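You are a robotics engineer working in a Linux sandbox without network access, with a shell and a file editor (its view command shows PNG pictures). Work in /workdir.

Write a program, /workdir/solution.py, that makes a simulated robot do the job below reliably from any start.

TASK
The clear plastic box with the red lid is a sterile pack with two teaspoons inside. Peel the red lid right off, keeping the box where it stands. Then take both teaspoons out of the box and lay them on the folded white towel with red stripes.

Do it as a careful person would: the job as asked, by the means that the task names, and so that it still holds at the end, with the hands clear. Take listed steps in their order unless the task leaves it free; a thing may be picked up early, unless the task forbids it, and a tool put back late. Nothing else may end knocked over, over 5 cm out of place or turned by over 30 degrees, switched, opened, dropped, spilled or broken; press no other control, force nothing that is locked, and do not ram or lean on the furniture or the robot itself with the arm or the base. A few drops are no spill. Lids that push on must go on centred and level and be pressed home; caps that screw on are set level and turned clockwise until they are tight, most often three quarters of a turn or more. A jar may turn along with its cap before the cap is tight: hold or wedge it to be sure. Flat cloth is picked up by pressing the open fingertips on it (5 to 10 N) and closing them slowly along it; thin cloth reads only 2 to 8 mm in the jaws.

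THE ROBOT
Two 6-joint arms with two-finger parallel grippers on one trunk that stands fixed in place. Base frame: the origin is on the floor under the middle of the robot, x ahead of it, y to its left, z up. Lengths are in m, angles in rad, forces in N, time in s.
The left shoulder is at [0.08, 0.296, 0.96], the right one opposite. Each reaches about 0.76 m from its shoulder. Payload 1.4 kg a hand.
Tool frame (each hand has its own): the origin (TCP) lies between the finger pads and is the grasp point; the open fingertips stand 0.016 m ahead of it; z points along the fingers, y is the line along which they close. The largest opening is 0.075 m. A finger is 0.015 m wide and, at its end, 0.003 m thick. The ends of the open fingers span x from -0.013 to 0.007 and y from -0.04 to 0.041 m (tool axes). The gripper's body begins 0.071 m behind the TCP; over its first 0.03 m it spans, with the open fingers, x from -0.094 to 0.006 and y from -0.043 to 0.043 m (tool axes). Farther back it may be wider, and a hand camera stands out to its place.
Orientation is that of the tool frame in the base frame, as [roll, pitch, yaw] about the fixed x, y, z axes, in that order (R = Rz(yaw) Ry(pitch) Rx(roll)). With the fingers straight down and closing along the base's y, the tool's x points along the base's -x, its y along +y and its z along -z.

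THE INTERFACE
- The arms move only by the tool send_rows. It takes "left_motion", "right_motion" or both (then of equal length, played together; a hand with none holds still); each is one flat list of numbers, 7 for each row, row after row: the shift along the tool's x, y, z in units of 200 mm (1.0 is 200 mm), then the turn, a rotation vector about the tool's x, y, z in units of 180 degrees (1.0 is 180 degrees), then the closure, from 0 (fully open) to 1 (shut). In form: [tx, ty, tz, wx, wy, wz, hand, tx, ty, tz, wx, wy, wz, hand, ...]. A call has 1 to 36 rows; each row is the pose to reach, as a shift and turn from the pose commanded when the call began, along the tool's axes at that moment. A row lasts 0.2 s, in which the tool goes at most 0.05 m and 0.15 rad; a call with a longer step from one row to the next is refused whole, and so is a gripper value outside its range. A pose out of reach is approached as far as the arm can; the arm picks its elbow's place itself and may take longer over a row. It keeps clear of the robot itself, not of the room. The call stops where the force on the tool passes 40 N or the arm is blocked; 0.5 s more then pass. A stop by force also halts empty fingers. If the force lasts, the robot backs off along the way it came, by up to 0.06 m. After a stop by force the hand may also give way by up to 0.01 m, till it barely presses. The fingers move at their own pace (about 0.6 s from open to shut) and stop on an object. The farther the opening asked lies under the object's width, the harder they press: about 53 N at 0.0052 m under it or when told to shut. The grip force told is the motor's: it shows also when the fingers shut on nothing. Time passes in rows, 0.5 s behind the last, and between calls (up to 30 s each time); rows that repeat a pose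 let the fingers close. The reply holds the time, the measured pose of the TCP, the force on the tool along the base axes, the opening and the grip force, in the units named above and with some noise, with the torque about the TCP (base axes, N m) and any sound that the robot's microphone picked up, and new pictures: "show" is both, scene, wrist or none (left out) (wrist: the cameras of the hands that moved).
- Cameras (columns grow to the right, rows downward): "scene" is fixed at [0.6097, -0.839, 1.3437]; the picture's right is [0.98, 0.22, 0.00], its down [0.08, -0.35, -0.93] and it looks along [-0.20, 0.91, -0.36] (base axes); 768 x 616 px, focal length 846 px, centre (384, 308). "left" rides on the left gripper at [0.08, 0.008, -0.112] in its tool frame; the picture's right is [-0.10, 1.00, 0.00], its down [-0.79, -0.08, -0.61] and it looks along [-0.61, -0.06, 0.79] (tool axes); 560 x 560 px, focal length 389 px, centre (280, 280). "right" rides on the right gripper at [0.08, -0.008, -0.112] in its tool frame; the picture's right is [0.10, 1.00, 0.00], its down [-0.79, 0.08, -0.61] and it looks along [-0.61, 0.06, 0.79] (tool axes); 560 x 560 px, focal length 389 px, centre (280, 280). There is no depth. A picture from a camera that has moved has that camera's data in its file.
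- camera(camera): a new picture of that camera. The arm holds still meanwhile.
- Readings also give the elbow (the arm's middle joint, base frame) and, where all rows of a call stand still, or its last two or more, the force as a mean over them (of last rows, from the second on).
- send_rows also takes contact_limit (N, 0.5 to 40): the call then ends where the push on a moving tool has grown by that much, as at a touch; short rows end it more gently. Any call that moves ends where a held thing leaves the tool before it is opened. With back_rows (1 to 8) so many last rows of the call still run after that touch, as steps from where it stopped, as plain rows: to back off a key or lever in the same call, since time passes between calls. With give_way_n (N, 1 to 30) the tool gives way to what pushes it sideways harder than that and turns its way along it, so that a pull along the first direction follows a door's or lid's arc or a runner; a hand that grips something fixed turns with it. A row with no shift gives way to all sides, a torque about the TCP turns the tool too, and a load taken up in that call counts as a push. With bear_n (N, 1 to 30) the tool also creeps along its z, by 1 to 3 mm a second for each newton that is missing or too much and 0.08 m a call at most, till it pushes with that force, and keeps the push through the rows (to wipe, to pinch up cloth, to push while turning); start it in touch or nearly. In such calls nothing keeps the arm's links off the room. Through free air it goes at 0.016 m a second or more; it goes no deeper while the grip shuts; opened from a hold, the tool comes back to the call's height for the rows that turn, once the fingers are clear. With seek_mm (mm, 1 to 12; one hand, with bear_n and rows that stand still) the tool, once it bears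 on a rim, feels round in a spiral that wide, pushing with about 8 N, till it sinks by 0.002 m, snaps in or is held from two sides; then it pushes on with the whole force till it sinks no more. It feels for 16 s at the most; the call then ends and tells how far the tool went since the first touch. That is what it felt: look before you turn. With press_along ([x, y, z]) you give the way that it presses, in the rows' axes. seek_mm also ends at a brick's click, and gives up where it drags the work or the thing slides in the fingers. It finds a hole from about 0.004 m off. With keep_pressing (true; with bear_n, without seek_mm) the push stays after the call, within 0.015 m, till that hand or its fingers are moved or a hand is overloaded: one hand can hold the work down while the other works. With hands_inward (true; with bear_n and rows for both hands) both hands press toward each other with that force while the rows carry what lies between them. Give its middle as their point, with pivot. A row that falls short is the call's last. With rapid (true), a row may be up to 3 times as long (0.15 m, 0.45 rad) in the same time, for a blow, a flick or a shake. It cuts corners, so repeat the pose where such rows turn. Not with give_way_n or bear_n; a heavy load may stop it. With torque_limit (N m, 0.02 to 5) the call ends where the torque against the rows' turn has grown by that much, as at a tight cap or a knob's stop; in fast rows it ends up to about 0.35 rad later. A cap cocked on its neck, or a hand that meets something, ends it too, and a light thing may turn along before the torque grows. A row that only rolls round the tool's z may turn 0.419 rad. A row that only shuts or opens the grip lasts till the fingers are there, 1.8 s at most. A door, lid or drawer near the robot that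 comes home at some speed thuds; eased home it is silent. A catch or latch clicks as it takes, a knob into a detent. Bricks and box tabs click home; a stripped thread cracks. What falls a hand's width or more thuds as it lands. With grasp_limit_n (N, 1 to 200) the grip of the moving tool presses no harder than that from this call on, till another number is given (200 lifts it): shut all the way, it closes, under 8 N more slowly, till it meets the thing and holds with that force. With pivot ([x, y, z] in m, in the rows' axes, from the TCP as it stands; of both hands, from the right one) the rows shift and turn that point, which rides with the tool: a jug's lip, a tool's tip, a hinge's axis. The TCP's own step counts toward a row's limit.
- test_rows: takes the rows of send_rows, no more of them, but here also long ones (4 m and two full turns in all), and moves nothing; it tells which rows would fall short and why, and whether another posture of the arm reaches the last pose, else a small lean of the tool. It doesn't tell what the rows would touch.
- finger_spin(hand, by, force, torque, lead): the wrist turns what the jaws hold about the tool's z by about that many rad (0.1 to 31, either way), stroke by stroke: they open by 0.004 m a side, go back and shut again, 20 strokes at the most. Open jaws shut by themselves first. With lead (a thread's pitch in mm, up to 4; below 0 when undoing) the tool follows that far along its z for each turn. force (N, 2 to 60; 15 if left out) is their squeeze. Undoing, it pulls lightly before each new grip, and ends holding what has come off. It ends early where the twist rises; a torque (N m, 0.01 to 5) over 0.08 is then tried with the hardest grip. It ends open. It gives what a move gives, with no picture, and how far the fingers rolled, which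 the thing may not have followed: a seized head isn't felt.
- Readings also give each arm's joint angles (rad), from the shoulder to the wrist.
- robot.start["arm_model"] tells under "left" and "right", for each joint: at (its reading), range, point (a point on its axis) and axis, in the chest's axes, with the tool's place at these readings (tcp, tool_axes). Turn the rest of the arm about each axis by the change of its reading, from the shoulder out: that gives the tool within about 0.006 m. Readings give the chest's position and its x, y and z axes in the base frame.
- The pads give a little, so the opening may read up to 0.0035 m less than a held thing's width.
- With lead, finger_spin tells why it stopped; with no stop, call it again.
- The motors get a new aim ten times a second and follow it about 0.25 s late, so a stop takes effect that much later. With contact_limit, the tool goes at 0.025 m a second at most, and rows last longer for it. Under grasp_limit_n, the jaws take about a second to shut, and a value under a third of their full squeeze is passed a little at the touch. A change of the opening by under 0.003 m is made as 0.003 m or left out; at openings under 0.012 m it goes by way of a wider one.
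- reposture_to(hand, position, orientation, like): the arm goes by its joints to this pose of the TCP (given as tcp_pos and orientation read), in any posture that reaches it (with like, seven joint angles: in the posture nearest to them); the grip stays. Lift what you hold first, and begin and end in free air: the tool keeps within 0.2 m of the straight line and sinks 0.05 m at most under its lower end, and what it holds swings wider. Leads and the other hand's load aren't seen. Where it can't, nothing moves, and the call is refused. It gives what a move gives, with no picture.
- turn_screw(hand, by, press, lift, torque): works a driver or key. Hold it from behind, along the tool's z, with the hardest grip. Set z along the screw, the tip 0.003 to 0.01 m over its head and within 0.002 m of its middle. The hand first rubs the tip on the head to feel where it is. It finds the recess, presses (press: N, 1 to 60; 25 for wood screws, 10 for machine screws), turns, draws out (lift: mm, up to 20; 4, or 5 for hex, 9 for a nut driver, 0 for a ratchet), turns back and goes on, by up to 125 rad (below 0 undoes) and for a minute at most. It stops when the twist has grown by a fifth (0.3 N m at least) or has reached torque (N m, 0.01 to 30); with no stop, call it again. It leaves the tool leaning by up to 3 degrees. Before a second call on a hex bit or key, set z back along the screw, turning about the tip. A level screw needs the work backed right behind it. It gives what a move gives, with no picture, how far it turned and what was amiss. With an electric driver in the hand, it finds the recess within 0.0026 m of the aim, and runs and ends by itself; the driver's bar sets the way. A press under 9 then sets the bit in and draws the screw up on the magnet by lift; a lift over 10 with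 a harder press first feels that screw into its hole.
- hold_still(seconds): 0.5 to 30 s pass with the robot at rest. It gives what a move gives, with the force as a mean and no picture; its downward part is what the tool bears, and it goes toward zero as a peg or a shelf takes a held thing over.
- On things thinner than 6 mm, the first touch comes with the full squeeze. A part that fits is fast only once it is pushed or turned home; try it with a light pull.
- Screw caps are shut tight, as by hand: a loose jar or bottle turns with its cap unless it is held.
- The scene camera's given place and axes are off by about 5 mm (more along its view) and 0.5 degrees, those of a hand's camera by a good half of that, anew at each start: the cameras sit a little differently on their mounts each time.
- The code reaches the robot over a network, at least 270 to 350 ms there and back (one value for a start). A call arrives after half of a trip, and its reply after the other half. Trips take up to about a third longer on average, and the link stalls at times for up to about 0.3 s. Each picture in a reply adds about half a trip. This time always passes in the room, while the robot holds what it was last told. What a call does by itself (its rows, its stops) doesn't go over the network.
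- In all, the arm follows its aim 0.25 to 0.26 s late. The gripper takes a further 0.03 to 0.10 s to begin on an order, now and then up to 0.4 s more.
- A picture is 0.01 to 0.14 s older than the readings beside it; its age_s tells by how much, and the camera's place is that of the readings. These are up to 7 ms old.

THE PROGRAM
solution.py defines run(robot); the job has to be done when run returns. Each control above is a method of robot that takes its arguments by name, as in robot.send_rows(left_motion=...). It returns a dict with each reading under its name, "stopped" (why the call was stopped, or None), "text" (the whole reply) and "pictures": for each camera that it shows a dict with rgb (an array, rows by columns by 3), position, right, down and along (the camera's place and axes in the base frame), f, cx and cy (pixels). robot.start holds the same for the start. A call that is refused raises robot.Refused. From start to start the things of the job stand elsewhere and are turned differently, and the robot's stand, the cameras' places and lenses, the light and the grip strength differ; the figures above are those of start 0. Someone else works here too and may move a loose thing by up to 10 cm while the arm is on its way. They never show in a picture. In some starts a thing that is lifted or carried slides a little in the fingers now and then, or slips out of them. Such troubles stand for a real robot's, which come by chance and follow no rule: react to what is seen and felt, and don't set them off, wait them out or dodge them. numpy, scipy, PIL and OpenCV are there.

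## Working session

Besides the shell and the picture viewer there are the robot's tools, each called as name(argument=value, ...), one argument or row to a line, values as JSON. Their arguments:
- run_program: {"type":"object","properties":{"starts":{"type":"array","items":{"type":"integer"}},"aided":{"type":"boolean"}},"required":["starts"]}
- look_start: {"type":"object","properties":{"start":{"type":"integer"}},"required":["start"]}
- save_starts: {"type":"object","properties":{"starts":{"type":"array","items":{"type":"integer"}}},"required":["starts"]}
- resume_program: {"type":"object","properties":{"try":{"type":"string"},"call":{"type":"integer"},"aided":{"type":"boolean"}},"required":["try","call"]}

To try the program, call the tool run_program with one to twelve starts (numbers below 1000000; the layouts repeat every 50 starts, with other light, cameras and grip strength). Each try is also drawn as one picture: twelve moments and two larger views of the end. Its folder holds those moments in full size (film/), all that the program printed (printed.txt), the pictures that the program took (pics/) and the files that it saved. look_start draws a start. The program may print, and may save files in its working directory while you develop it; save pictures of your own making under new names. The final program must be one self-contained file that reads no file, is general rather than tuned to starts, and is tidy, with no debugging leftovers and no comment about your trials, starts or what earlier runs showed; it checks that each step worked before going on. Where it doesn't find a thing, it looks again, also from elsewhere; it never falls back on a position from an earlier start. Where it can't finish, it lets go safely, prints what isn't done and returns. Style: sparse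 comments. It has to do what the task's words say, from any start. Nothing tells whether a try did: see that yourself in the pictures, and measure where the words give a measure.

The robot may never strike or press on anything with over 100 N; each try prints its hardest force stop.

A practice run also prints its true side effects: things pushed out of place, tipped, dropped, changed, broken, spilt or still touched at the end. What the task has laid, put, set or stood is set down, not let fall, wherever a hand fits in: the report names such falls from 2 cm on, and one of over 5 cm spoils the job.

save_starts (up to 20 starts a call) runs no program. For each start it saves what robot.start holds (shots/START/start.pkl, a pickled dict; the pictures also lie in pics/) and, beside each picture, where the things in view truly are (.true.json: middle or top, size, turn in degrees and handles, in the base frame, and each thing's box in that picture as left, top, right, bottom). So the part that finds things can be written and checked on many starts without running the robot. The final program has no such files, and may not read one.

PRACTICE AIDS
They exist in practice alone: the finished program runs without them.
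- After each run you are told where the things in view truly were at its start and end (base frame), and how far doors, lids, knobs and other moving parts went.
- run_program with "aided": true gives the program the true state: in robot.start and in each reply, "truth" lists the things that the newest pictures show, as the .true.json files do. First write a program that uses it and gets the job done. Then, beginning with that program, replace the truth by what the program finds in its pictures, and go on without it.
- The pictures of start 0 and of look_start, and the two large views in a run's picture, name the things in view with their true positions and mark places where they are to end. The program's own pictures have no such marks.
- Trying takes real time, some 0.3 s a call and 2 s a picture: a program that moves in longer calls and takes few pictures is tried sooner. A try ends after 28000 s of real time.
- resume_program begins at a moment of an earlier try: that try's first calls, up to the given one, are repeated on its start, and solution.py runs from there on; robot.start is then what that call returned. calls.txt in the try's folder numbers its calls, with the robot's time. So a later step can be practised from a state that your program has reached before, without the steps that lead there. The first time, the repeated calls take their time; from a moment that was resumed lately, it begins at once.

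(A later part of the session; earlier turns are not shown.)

```bash
cd /workdir && cat src/f_spoons.py src/g_run.py; cat mk.sh st.sh lg.sh; cat dev/sum.py
```

```text
    # The spoons

    def floor(self, xy):
        z = np.full(len(xy), COUNTER)
        for T, shape, height in ((self.towel, TOWEL, TOWEL_TOP), (self.lid, LID, LID_HEIGHT),
                                 (self.box(), BOX, BOX_FLOOR)):
            z[outside(T, shape, xy) < 0] = COUNTER + height
        return z

    def finder(self, name, pic):
        return SpoonFinder(pic, self.camera(name, pic), self.floor)

    def is_boxed(self, spot):
        D = np.linalg.inv(self.box()) @ place(*spot)
        return abs(D[0, 3]) < 0.025 and abs(D[1, 3]) < 0.03 and abs(D[1, 0]) < 0.25

    def loose_spoon(self, skip):
        """The place of a spoon that is not yet laid on the towel; a faint one counts where one is expected."""
        box, towel = self.box()[:2, 3], self.towel[:2, 3]
        points = [box] if self.lost_at is None else [self.lost_at, box, (box + towel) / 2, towel]
        for trust in (1, 0.5):
            for name, pic, xy in self.views(points, skip):
                options = []
                for score, spot in self.finder(name, pic).search(xy, 0.16):
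                    fell_here = self.lost_at is not None and np.linalg.norm(spot[:2] - self.lost_at) < 0.09
                    score += 0.15 if self.is_boxed(spot) else 0.08 if fell_here else 0
                    if score > 0.42 + 0.08 * trust and not any(same_spoon(spot, other) for other in self.laid):
                        options.append((score, *spot))
                if options:
                    return np.array(max(options)[1:])
            points = [box + [0, side] for side in (0.1, -0.1)] + [box - [0.07, 0], towel, towel - [0, 0.12]]
        raise Trouble('a teaspoon is not to be seen')

    def propped_spoon(self):
        """The place of a fallen spoon that rests on the box's rim, and how high its middle lies, from two sides."""
        box = self.box()
        if self.lost_at is None or outside(box, BOX, self.lost_at) > 0.06:
            return None
        pics = (self.look_at(self.left, box[:2, 3], turn) for turn in (25, -10))
        finders = [self.finder('left', pic) for pic in pics if pic]
        ups, options = np.arange(0.016, 0.081, 0.008), []
        for props in [(0, 0), (0.055, 0.055), *product(ups, [0]), *product([0], ups)] * (len(finders) == 2):
            first, second = finders
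            first.props = second.props = props
            for score, spot in first.search(box[:2, 3], 0.12, 5):
                again, seen = second.fit(bowl_of(spot), spot[2], 2)
                apart = np.linalg.norm((seen - spot) * [0.3, 1, 0.1])
                options.append((min(score, again) - 8 * apart, (spot + seen) / 2, 0.6 * props[0] + 0.4 * props[1]))
        score, spot, lift = max(options, key=lambda option: option[0], default=(0, None, 0))
        return (spot, lift) if score > 0.3 and lift > 0.008 else None

    def hand_room(self, T):
        """How far the low parts of the hand and its camera stay from the box."""
        points = carry(T, HAND)
        above = points[:, 2] - COUNTER - BOX_TOP
        return np.maximum(outside(self.box(), BOX, points[:, :2]), above).min()

    def grip_pose(self, spot, flip, dip, lean=0.0):
        """The hand astride a spoon's middle, with its fingertips on the floor."""
        z = self.floor(spot[None, :2])[0] - COUNTER + 0.0055
        return place(*spot) @ tips_at([0, 0, z], spin([np.radians(lean), 0, 0]) @ facing(flip, dip))

    def choose_grip(self, spot):
        """The hand that takes a spoon best, from which end, and how it dips and leans."""
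        box, options = self.box(), []
        inside = outside(box, BOX, spot[:2]) < 0
        aside = np.cross(place(*spot)[:3, 0], np.r_[spot[:2] - box[:2, 3], 0])[2]
        for arm, flip, dip, lean in product(self.arms, (0, 180), range(54, 36, -4),
                                            [np.clip(600 * aside, -12, 12)] if inside else [0, -12, 12]):
            T = self.grip_pose(spot, flip, dip, lean)
            room = 0.01 if inside else min(self.hand_room(T), 0.01)
            options.append((dip + 100 * arm.side * spot[1] + 3000 * room - abs(lean) / 2, T, arm, flip, dip, lean))
        for _, T, *choice in sorted(options, key=lambda option: -option[0]):
            if choice[0].reaches(T):
                return choice
        raise Trouble('a teaspoon lies out of reach')

    def close_look(self, arm, spot):
        """The spoon's place as seen from just behind it, or None; the box has moved as the spoon in it has."""
        finder = self.finder(arm.name, self.picture(arm.name))
        fits = [finder.fit(bowl, spot[2], 12) for bowl in spoon_line(spot, BOWL_AT + np.array([0, -0.02, 0.02]))]
        score, seen = max(fits, key=lambda fit: fit[0])
        if score < 0.3:
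            return None
        if outside(self.box(), BOX, spot[:2]) < 0:
            self.belief.mean[:2] += seen[:2] - spot[:2]
        if self.lost_at is None and not self.is_boxed(seen):
            self.belief.mean[Belief.BOX] = seen
            return None
        return seen

    def take_spoon(self, spot, lift):
        """Returns the hand that holds the spoon and how, or None."""
        arm, flip, dip, lean = self.choose_grip(spot)
        self.park(self.arms[arm is self.left])
        arm.opening = 0.026 if lift else 0.018
        T = self.grip_pose(spot, flip, dip, lean)
        over = COUNTER + BOX_TOP + 0.04 + lift / 2
        self.move(arm, raised(arm.at(), 1.0), raised(pose(-0.065 * unit(T[:3, 2] * [1, 1, 0])) @ T, over + 0.01))
        spot = spot if lift else self.close_look(arm, spot)
        if spot is None:
            return None
        T = backed(self.grip_pose(spot, flip, dip, lean), up=lift)
        self.move(arm, raised(T, over), backed(T, up=0.03), step=0.015)
        self.move(arm, T, step=0.006)
        self.jaws(arm, 0.0, grasp_limit_n=20)
        if 0.001 < arm.width < 0.012:
            return arm, flip, dip
        self.jaws(arm, max(arm.width + 0.006, 0.018))
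        self.move(arm, raised(T, over), step=0.012)
        return None

    def choose_bed(self, arm, flip, steepest):
        """The place on the towel for the spoon in this hand, and the hand's pose there."""
        far, options = np.r_[self.towel[:2, 3], np.radians(arm.bearing(self.towel[:2, 3]))], []
        for ahead, dip in ((0.008, 40), (0.002, 36), (-0.008, 34), (-0.025, 32), (-0.045, 30)):
            middle = spoon_line(far, [ahead])[0]
            if arm.reaches(self.grip_pose(np.r_[middle, far[2]], 0, dip)):
                break
        for turn, side in product(range(-70, 71, 10), (-0.019, 0.019, -0.036, 0.036)):
            yaw = np.radians(arm.bearing(middle) + turn + flip)
            spot = np.r_[middle + side * np.array([-np.sin(yaw), np.cos(yaw)]), yaw]
            line = spoon_line(spot, np.linspace(-0.07, 0.07, 15))
            gap = min(0.034, outside(self.lid, LID, line).min() + 0.02, *(spoon_gap(line, laid) for laid in self.laid))
            room = min(self.hand_room(self.grip_pose(spot, flip, steepest - 8)), 0.01)
            overhang = max(outside(self.towel, TOWEL, line).max(), -0.004)
            options.append((3 * gap + 2 * room - overhang - abs(turn) / 2500 - abs(side + 0.002) / 4, spot))
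        for _, spot in sorted(options, key=lambda option: -option[0]):
            for dip in range(steepest, 26, -2):
                if arm.reaches(self.grip_pose(spot, flip, dip)):
                    return spot, self.grip_pose(spot, flip, dip)
        raise Trouble('the towel is out of reach')

    def carry_spoon(self, arm, *goals, step):
        """Tells whether the spoon is still in the hand."""
        for way in (goals, goals[-1:], goals[-1:]):
            there = self.move(arm, *way, step=step)
            if arm.width < 0.001:
                self.lost_at = arm.at()[:2, 3]
                return False
            if there:
                return True
        raise Trouble(f'the {arm.name} arm is blocked')

    def lay_spoon(self, arm, flip, dip, droop):
        """Carries the spoon low to the towel and sets it down; tells whether it stayed in the hand till then."""
        box, start = self.box(), arm.at()
        _, T = self.choose_bed(arm, flip, dip)
        low = backed(pose(-0.045 * unit(T[:3, 2] * [1, 1, 0])) @ T, up=0.042 + droop)
        way = [backed(start, up=max(low[2, 3] - start[2, 3], 0.02))]
        room = min(self.hand_room(pose((low - start)[:3, 3] * [k, k, 0]) @ way[0]) for k in np.linspace(0, 1, 9))
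        if room < 0.005 or outside(box, BOX, start[:2, 3]) < 0:
            way = [backed(start, up=COUNTER + BOX_TOP + 0.036 + droop - start[2, 3])]
            aside = (low - start)[:3, 3] @ box[:3, 1]
            way.append(pose(box[:3, 1] * np.clip(aside, -0.085, 0.085)) @ way[0])
        if not (self.carry_spoon(arm, way[0], step=0.01) and self.carry_spoon(arm, *way[1:], low, step=0.025)):
            return False
        self.see_towel(arm.name, self.picture(arm.name))
        spot, T = self.choose_bed(arm, flip, dip)
        if not (self.carry_spoon(arm, backed(T, up=0.025 + droop), step=0.015)
                and self.carry_spoon(arm, T, step=0.005)):
            return False
        self.settle(arm, T, 0.012)
        self.jaws(arm, 0.018)
        self.move(arm, backed(T, 0.01, 0.025), step=0.01)
        self.laid.append(spot)
        return True

    def check_towel(self):
        """Keep as laid those spoons that are seen where they were put, with both ends on the towel."""
        count, seen = len(self.laid), []
        for name, pic, _ in self.views([self.towel[:2, 3]]):
            self.see_towel(name, pic)
            spots = [spot for score, spot in self.finder(name, pic).search(self.towel[:2, 3], 0.12)
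                     if score > 0.35 and outside(self.towel, TOWEL, spoon_line(spot, [-0.045, BOWL_AT])).max() < 0]
            for k, laid in enumerate(self.laid):
                match = next((i for i, spot in enumerate(spots) if same_spoon(spot, laid)), None)
                if match is not None:
                    self.laid[k] = spots.pop(match)
                    seen.append(k)
            if len(set(seen)) == count:
                return
        self.laid, self.lost_at = [self.laid[k] for k in set(seen)], self.towel[:2, 3]

    def move_spoons(self):
        misses = 0
        for _ in range(10):
            spot, lift = self.propped_spoon() or (self.loose_spoon(misses % 5), 0.0)
            held = self.take_spoon(spot, lift)
            misses = 0 if held else misses + 1
            if held and self.lay_spoon(*held, lift):
                self.check_towel()
            if len(self.laid) == 2:
                return
        raise Trouble('the teaspoons keep getting away')

    def finish(self):
        """Sets down what a hand still holds and takes both hands away."""
        for arm in self.arms[::-1]:
            if arm.opening == 0 and arm.width > 0.001:
                down = backed(arm.at(), up=COUNTER + 0.012 - arm.at()[2, 3])
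                self.send({arm: arm.plan([down], 0.005)}, contact_limit=10)
            if arm.at()[2, 3] < 1.0:
                self.withdraw(arm)
            self.park(arm)


def run(robot):
    job = Job(robot)
    try:
        job.survey()
        job.remove_lid()
        job.move_spoons()
    except (Trouble, robot.Refused) as trouble:
        lid = 'the lid is not off and ' if job.lid is None else ''
        print(f'Not done: {lid}{2 - len(job.laid)} of 2 teaspoons are not on the towel ({trouble}).')
    try:
        job.finish()
    except (Trouble, robot.Refused) as trouble:
        print(f'Not done: the hands may not be clear ({trouble}).')
#!/bin/bash
# mk.sh [extra files...] : src + extras -> solution.py
cd /workdir; cat src/[a-y]_*.py "$@" > solution.py; python3 -c "import ast;ast.parse(open('solution.py').read())"
#!/bin/bash
# st.sh 057 : steps per run
for d in runs/$1_start*; do echo -n "${d##*_}: "; grep "VARIANT\|BITE\|step \|heard\|out of reach\|PRINT\|Trouble\|^END" $d/log.txt | grep -v "find_box\|reach_box True\|pinch_lid True\|hold_box True\|propped_spoon None" | sed 's/ *step //; s/hand out of reach, approached as far as the arm can/OOR/; s/(1 is at the shoulder)//' | tr -s ' ' | tr '\n' ';' | cut -c1-${2:-500}; echo; done
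#!/bin/bash
sed '/T:/{s/teaspoon[^;]*\(; \|$\)//g}; s/ off=.*//; s/ \[[0-9.]*\] / /' $1/log.txt | grep -v 'T: *$' | tr -s ' ' | tail -${2:-30} | cut -c1-${3:-150}
import sys,re,glob
for d in sorted(glob.glob(f'/workdir/runs/{sys.argv[1]}_start*'), key=lambda d:int(d.split('start')[1])):
    L=open(d+'/log.txt').read().split('\n')
    hold=[re.search(r' w=([\d.]+)',l).group(1) for l in L if 'hold_box/jaws' in l and ' g=0' not in l]
    free=[re.search(r' w=([\d.]+)',l).group(1) for l in L if 'free_lid/jaws' in l]
    pulls=sum('pop_lid/load R' in l for l in L)
    tilt=max([int(x) for l in L for x in re.findall(r'box \[[^\]]*\] y-?\d+ t(\d+)',l)]+[0])
    bad=[l.split()[1] for l in L if l.strip().startswith('step') and l.split()[2]=='False']
    stops=[l.split()[2]+':'+('left' if 'held thing' in l else 'force' if 'force' in l else 'blk') for l in L if 'stopped in' in l]
    takes=[' '.join(re.sub(r'\[.*\]','',l).replace("'",'').replace('refit','').split()[1:]) for l in L if l.strip().startswith('take ')]
    lays=[re.search(r'tip=\[(.*?)\] dip=(\d+)',l) for l in L if 'lay_spoon/jaws' in l]
    lays=[f"z{float(m.group(1).split()[2]):.0f}/{m.group(2)}" for m in lays]
    sp=[l.split()[1][0]+':'+','.join(f"{p.split()[0]}{'F' if p.strip().endswith('F') else ''}" for p in l.split(None,2)[2].split('|')[:3]).replace('0.','') for l in L if l.strip().startswith('spoons') and len(l.split())>2]
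    print(d.split('/')[-1],'hold',*hold,'pulls',pulls,'tilt',tilt,'free',*free,'BAD' if bad else '',*bad,'|',*stops,'|','; '.join(takes),*lays,'|',*[re.sub(r' +',' ',l.replace('.','')) for l in L if l.startswith('END')],'|',*sp)
```

run_program(
  starts=[39,89,139,80,84,252,81,82,87,88],
)

```text
start 39: the program ran to its end; ended at 205 s after 105 calls; force stops 0; side effects: none; picture: runs/062_start39/film.png
truly, at the start (base frame, m): food box middle [0.55, 0.08, 0.93], turned 0.0 degrees; teaspoon middle [0.55, 0.092, 0.912], turned 1.0 degrees; folded tea towel middle [0.491, -0.103, 0.908], turned 91.0 degrees; teaspoon middle [0.55, 0.068, 0.911], turned 1.0 degrees; lid middle [0.55, 0.08, 0.959], turned 0.0 degrees; cutlery drawer middle [0.623, 0.356, 0.726], slid to 0.0 (shut 0.0, open 0.42); cutlery tray middle [0.64, 0.44, 0.733], turned -90.0 degrees; turner middle [0.67, 0.183, 0.718], turned 0.0 degrees; mug middle [0.72, 0.265, 0.947], turned -150.0 degrees; crockery cupboard door middle [0.427, -0.232, 0.475], turned to 0.0 degrees (shut 0.0, open 100.0)
truly, at the end (base frame, m): food box middle [0.545, 0.08, 0.93], turned -2.0 degrees; teaspoon middle [0.465, -0.11, 0.924], turned -42.0 degrees; folded tea towel middle [0.491, -0.103, 0.908], turned 90.0 degrees; teaspoon middle [0.497, -0.088, 0.924], turned -46.0 degrees; lid middle [0.557, -0.305, 0.918], turned -97.0 degrees; mug middle [0.72, 0.265, 0.947], turned -150.0 degrees
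truly, parts that move: cutlery drawer slides from 0 (shut) to 420 (open) mm: 0 at the start, 0 to 0 on the way, 0 at the end; crockery cupboard door turns from 0 (shut) to 100 (open) degrees: 0 at the start, 0 to 0 on the way, 0 at the end

start 89: the program ran to its end; ended at 199 s after 105 calls; force stops 0; side effects: none; picture: runs/062_start89/film.png
truly, at the start (base frame, m): food box middle [0.55, 0.08, 0.93], turned 0.0 degrees; teaspoon middle [0.55, 0.092, 0.912], turned 1.0 degrees; folded tea towel middle [0.491, -0.103, 0.908], turned 91.0 degrees; teaspoon middle [0.55, 0.068, 0.911], turned 1.0 degrees; lid middle [0.55, 0.08, 0.959], turned 0.0 degrees; cutlery drawer middle [0.623, 0.356, 0.726], slid to 0.0 (shut 0.0, open 0.42); cutlery tray middle [0.64, 0.44, 0.733], turned -90.0 degrees; turner middle [0.67, 0.183, 0.718], turned 0.0 degrees; wooden spoon middle [0.67, 0.245, 0.716], turned 0.0 degrees; crockery cupboard door middle [0.427, -0.232, 0.475], turned to 0.0 degrees (shut 0.0, open 100.0)
truly, at the end (base frame, m): food box middle [0.551, 0.079, 0.93], turned -1.0 degrees; teaspoon middle [0.468, -0.108, 0.924], turned -40.0 degrees; folded tea towel middle [0.491, -0.103, 0.908], turned 91.0 degrees; teaspoon middle [0.52, -0.079, 0.924], turned -45.0 degrees; lid middle [0.587, -0.312, 0.918], turned -98.0 degrees
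truly, parts that move: cutlery drawer slides from 0 (shut) to 420 (open) mm: 0 at the start, 0 to 0 on the way, 0 at the end; crockery cupboard door turns from 0 (shut) to 100 (open) degrees: 0 at the start, 0 to 0 on the way, 0 at the end

start 139: the program ran to its end; ended at 197 s after 106 calls; force stops 0; side effects: none; picture: runs/062_start139/film.png
truly, at the start (base frame, m): food box middle [0.55, 0.08, 0.93], turned 0.0 degrees; teaspoon middle [0.55, 0.092, 0.912], turned 1.0 degrees; folded tea towel middle [0.491, -0.103, 0.908], turned 91.0 degrees; teaspoon middle [0.55, 0.068, 0.911], turned 1.0 degrees; lid middle [0.55, 0.08, 0.959], turned 0.0 degrees; cutlery drawer middle [0.623, 0.356, 0.726], slid to 0.0 (shut 0.0, open 0.42); cutlery tray middle [0.64, 0.44, 0.733], turned -90.0 degrees; turner middle [0.67, 0.183, 0.718], turned 0.0 degrees; mug middle [0.72, 0.265, 0.947], turned -150.0 degrees; crockery cupboard door middle [0.427, -0.232, 0.475], turned to 0.0 degrees (shut 0.0, open 100.0)
truly, at the end (base frame, m): food box middle [0.551, 0.078, 0.93], turned 1.0 degrees; teaspoon middle [0.466, -0.107, 0.924], turned -41.0 degrees; folded tea towel middle [0.491, -0.103, 0.908], turned 90.0 degrees; teaspoon middle [0.501, -0.09, 0.924], turned -45.0 degrees; lid middle [0.558, -0.317, 0.918], turned -106.0 degrees; mug middle [0.72, 0.265, 0.947], turned -150.0 degrees
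truly, parts that move: cutlery drawer slides from 0 (shut) to 420 (open) mm: 0 at the start, 0 to 0 on the way, 0 at the end; crockery cupboard door turns from 0 (shut) to 100 (open) degrees: 0 at the start, 0 to 0 on the way, 0 at the end

start 80: the program ran to its end; ended at 205 s after 106 calls; force stops 0; side effects: none; picture: runs/062_start80/film.png
truly, at the start (base frame, m): food box middle [0.55, 0.13, 0.93], turned 0.0 degrees; teaspoon middle [0.55, 0.142, 0.912], turned 1.0 degrees; folded tea towel middle [0.515, -0.159, 0.908], turned -16.0 degrees; teaspoon middle [0.55, 0.118, 0.911], turned 1.0 degrees; lid middle [0.55, 0.13, 0.959], turned 0.0 degrees; cutlery drawer middle [0.623, 0.406, 0.726], slid to 0.0 (shut 0.0, open 0.42); mug middle [0.72, 0.315, 0.947], turned -150.0 degrees; crockery cupboard door middle [0.427, -0.182, 0.475], turned to 0.0 degrees (shut 0.0, open 100.0)
truly, at the end (base frame, m): food box middle [0.548, 0.128, 0.93], turned -1.0 degrees; teaspoon middle [0.497, -0.175, 0.924], turned -43.0 degrees; folded tea towel middle [0.511, -0.164, 0.908], turned -14.0 degrees; teaspoon middle [0.534, -0.137, 0.924], turned -49.0 degrees; mug middle [0.72, 0.315, 0.947], turned -150.0 degrees
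truly, parts that move: cutlery drawer slides from 0 (shut) to 420 (open) mm: 0 at the start, 0 to 0 on the way, 0 at the end; crockery cupboard door turns from 0 (shut) to 100 (open) degrees: 0 at the start, 0 to 0 on the way, 0 at the end; kettle switch turns from 0 (shut) to 14 (open) degrees: 0 at the start, 0 to 0 on the way, 0 at the end

start 84: the program ran to its end; ended at 218 s after 107 calls; force stops 0; side effects: none; picture: runs/062_start84/film.png
truly, at the start (base frame, m): food box middle [0.55, 0.18, 0.93], turned 0.0 degrees; teaspoon middle [0.55, 0.192, 0.912], turned 1.0 degrees; folded tea towel middle [0.502, -0.12, 0.908], turned -24.0 degrees; teaspoon middle [0.55, 0.168, 0.911], turned 1.0 degrees; lid middle [0.55, 0.18, 0.959], turned 0.0 degrees; cutlery drawer middle [0.623, 0.456, 0.726], slid to 0.0 (shut 0.0, open 0.42); turner middle [0.67, 0.283, 0.718], turned 0.0 degrees; mug middle [0.72, 0.365, 0.947], turned -150.0 degrees; mug middle [0.73, 0.24, 0.947], turned 160.0 degrees; cutlery tray middle [0.64, 0.54, 0.733], turned -90.0 degrees
truly, at the end (base frame, m): food box middle [0.548, 0.18, 0.93], turned 1.0 degrees; teaspoon middle [0.482, -0.135, 0.924], turned -43.0 degrees; folded tea towel middle [0.497, -0.123, 0.908], turned -23.0 degrees; teaspoon middle [0.502, -0.11, 0.924], turned -48.0 degrees; mug middle [0.72, 0.365, 0.947], turned -150.0 degrees
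truly, parts that move: cutlery drawer slides from 0 (shut) to 420 (open) mm: 0 at the start, 0 to 0 on the way, 0 at the end; kettle switch turns from 0 (shut) to 14 (open) degrees: 0 at the start, 0 to 0 on the way, 0 at the end

start 252: the program ran to its end; ended at 271 s after 155 calls; force stops 0; side effects: none; picture: runs/062_start252/film.png
truly, at the start (base frame, m): food box middle [0.5, 0.13, 0.93], turned 0.0 degrees; teaspoon middle [0.5, 0.142, 0.912], turned 1.0 degrees; folded tea towel middle [0.465, -0.166, 0.908], turned 66.0 degrees; teaspoon middle [0.5, 0.118, 0.911], turned 1.0 degrees; cutlery drawer middle [0.573, 0.406, 0.726], slid to 0.0 (shut 0.0, open 0.42); lid middle [0.5, 0.13, 0.959], turned 0.0 degrees
truly, at the end (base frame, m): food box middle [0.521, 0.143, 0.93], turned -5.0 degrees; teaspoon middle [0.522, 0.156, 0.911], turned -5.0 degrees; folded tea towel middle [0.465, -0.166, 0.908], turned 66.0 degrees; teaspoon middle [0.52, 0.131, 0.911], turned -4.0 degrees; lid middle [0.518, 0.209, 0.941], turned 0.0 degrees; mug middle [0.67, 0.315, 0.947], turned -150.0 degrees; mug middle [0.68, 0.19, 0.947], turned 160.0 degrees; side plate middle [0.72, 0.485, 0.91], turned -90.0 degrees
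truly, parts that move: cutlery drawer slides from 0 (shut) to 420 (open) mm: 0 at the start, 0 to 0 on the way, 0 at the end
Not done: the lid is not off and 2 of 2 teaspoons are not on the towel (the box with the red lid is not to be seen).

start 81: the program ran to its end; ended at 193 s after 102 calls; force stops 0; side effects: none; picture: runs/062_start81/film.png
truly, at the start (base frame, m): food box middle [0.5, 0.08, 0.93], turned 0.0 degrees; teaspoon middle [0.5, 0.092, 0.912], turned 1.0 degrees; folded tea towel middle [0.492, -0.117, 0.908], turned -106.0 degrees; teaspoon middle [0.5, 0.068, 0.911], turned 1.0 degrees; cutlery drawer middle [0.573, 0.356, 0.726], slid to 0.0 (shut 0.0, open 0.42); lid middle [0.5, 0.08, 0.959], turned 0.0 degrees; mug middle [0.67, 0.265, 0.947], turned -150.0 degrees; crockery cupboard door middle [0.377, -0.232, 0.475], turned to 0.0 degrees (shut 0.0, open 100.0)
truly, at the end (base frame, m): food box middle [0.496, 0.081, 0.93], turned 0.0 degrees; teaspoon middle [0.467, -0.124, 0.924], turned -43.0 degrees; folded tea towel middle [0.493, -0.117, 0.908], turned -106.0 degrees; teaspoon middle [0.498, -0.1, 0.924], turned -48.0 degrees; lid middle [0.515, -0.314, 0.918], turned -30.0 degrees; mug middle [0.67, 0.265, 0.947], turned -150.0 degrees; cutlery drawer middle [0.573, 0.356, 0.726], slid to 0.0 (shut 0.0, open 0.42); side plate middle [0.72, 0.435, 0.91], turned -90.0 degrees; tumbler middle [0.7, 0.595, 0.946], turned -90.0 degrees
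truly, parts that move: cutlery drawer slides from 0 (shut) to 420 (open) mm: 0 at the start, 0 to 0 on the way, 0 at the end; crockery cupboard door turns from 0 (shut) to 100 (open) degrees: 0 at the start, 0 to 0 on the way, 0 at the end

start 82: the program ran to its end; ended at 201 s after 107 calls; force stops 0; side effects: none; picture: runs/062_start82/film.png
truly, at the start (base frame, m): food box middle [0.55, 0.18, 0.93], turned 0.0 degrees; teaspoon middle [0.55, 0.192, 0.912], turned 1.0 degrees; folded tea towel middle [0.525, -0.098, 0.908], turned -31.0 degrees; teaspoon middle [0.55, 0.168, 0.911], turned 1.0 degrees; lid middle [0.55, 0.18, 0.959], turned 0.0 degrees; cutlery drawer middle [0.623, 0.456, 0.726], slid to 0.0 (shut 0.0, open 0.42); turner middle [0.67, 0.283, 0.718], turned 0.0 degrees; wooden spoon middle [0.67, 0.345, 0.716], turned 0.0 degrees; mug middle [0.72, 0.365, 0.947], turned -150.0 degrees; cutlery tray middle [0.64, 0.54, 0.733], turned -90.0 degrees; mug middle [0.73, 0.24, 0.947], turned 160.0 degrees
truly, at the end (base frame, m): food box middle [0.551, 0.182, 0.93], turned 1.0 degrees; teaspoon middle [0.503, -0.108, 0.924], turned -41.0 degrees; folded tea towel middle [0.526, -0.098, 0.908], turned -31.0 degrees; teaspoon middle [0.549, -0.07, 0.924], turned -34.0 degrees; lid middle [0.59, -0.342, 0.918], turned -110.0 degrees; mug middle [0.72, 0.365, 0.947], turned -150.0 degrees
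truly, parts that move: cutlery drawer slides from 0 (shut) to 420 (open) mm: 0 at the start, 0 to 0 on the way, 0 at the end

start 87: the program ran to its end; ended at 207 s after 110 calls; force stops 0; side effects: none; picture: runs/062_start87/film.png
truly, at the start (base frame, m): food box middle [0.5, 0.13, 0.93], turned 0.0 degrees; teaspoon middle [0.5, 0.142, 0.912], turned 1.0 degrees; folded tea towel middle [0.455, -0.069, 0.908], turned 150.0 degrees; teaspoon middle [0.5, 0.118, 0.911], turned 1.0 degrees; lid middle [0.5, 0.13, 0.959], turned 0.0 degrees; cutlery drawer middle [0.573, 0.406, 0.726], slid to 0.0 (shut 0.0, open 0.42); mug middle [0.68, 0.19, 0.947], turned 160.0 degrees
truly, at the end (base frame, m): food box middle [0.497, 0.128, 0.93], turned 1.0 degrees; teaspoon middle [0.434, -0.077, 0.924], turned -40.0 degrees; folded tea towel middle [0.456, -0.07, 0.908], turned 150.0 degrees; teaspoon middle [0.472, -0.056, 0.924], turned -44.0 degrees; lid middle [0.503, -0.272, 0.918], turned -23.0 degrees; mug middle [0.67, 0.315, 0.947], turned -150.0 degrees; cutlery drawer middle [0.573, 0.406, 0.726], slid to 0.0 (shut 0.0, open 0.42); mug middle [0.68, 0.19, 0.947], turned 160.0 degrees; side plate middle [0.72, 0.485, 0.91], turned -90.0 degrees
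truly, parts that move: cutlery drawer slides from 0 (shut) to 420 (open) mm: 0 at the start, 0 to 0 on the way, 0 at the end

start 88: the program ran to its end; ended at 214 s after 111 calls; force stops 0; side effects: none; picture: runs/062_start88/film.png
truly, at the start (base frame, m): food box middle [0.55, 0.13, 0.93], turned 0.0 degrees; teaspoon middle [0.55, 0.142, 0.912], turned 1.0 degrees; folded tea towel middle [0.547, -0.068, 0.908], turned 124.0 degrees; teaspoon middle [0.55, 0.118, 0.911], turned 1.0 degrees; lid middle [0.55, 0.13, 0.959], turned 0.0 degrees; cutlery drawer middle [0.623, 0.406, 0.726], slid to 0.0 (shut 0.0, open 0.42); turner middle [0.67, 0.233, 0.718], turned 0.0 degrees; cutlery tray middle [0.64, 0.49, 0.733], turned -90.0 degrees; wooden spoon middle [0.67, 0.295, 0.716], turned 0.0 degrees; mug middle [0.72, 0.315, 0.947], turned -150.0 degrees; crockery cupboard door middle [0.427, -0.182, 0.475], turned to 0.0 degrees (shut 0.0, open 100.0)
truly, at the end (base frame, m): food box middle [0.543, 0.128, 0.93], turned -3.0 degrees; teaspoon middle [0.553, -0.044, 0.924], turned -34.0 degrees; folded tea towel middle [0.547, -0.068, 0.908], turned 124.0 degrees; teaspoon middle [0.529, -0.085, 0.924], turned -40.0 degrees; lid middle [0.586, -0.302, 0.918], turned -101.0 degrees; mug middle [0.72, 0.315, 0.947], turned -150.0 degrees
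truly, parts that move: cutlery drawer slides from 0 (shut) to 420 (open) mm: 0 at the start, 0 to 0 on the way, 0 at the end; crockery cupboard door turns from 0 (shut) to 100 (open) degrees: 0 at the start, 0 to 0 on the way, 0 at the end
```

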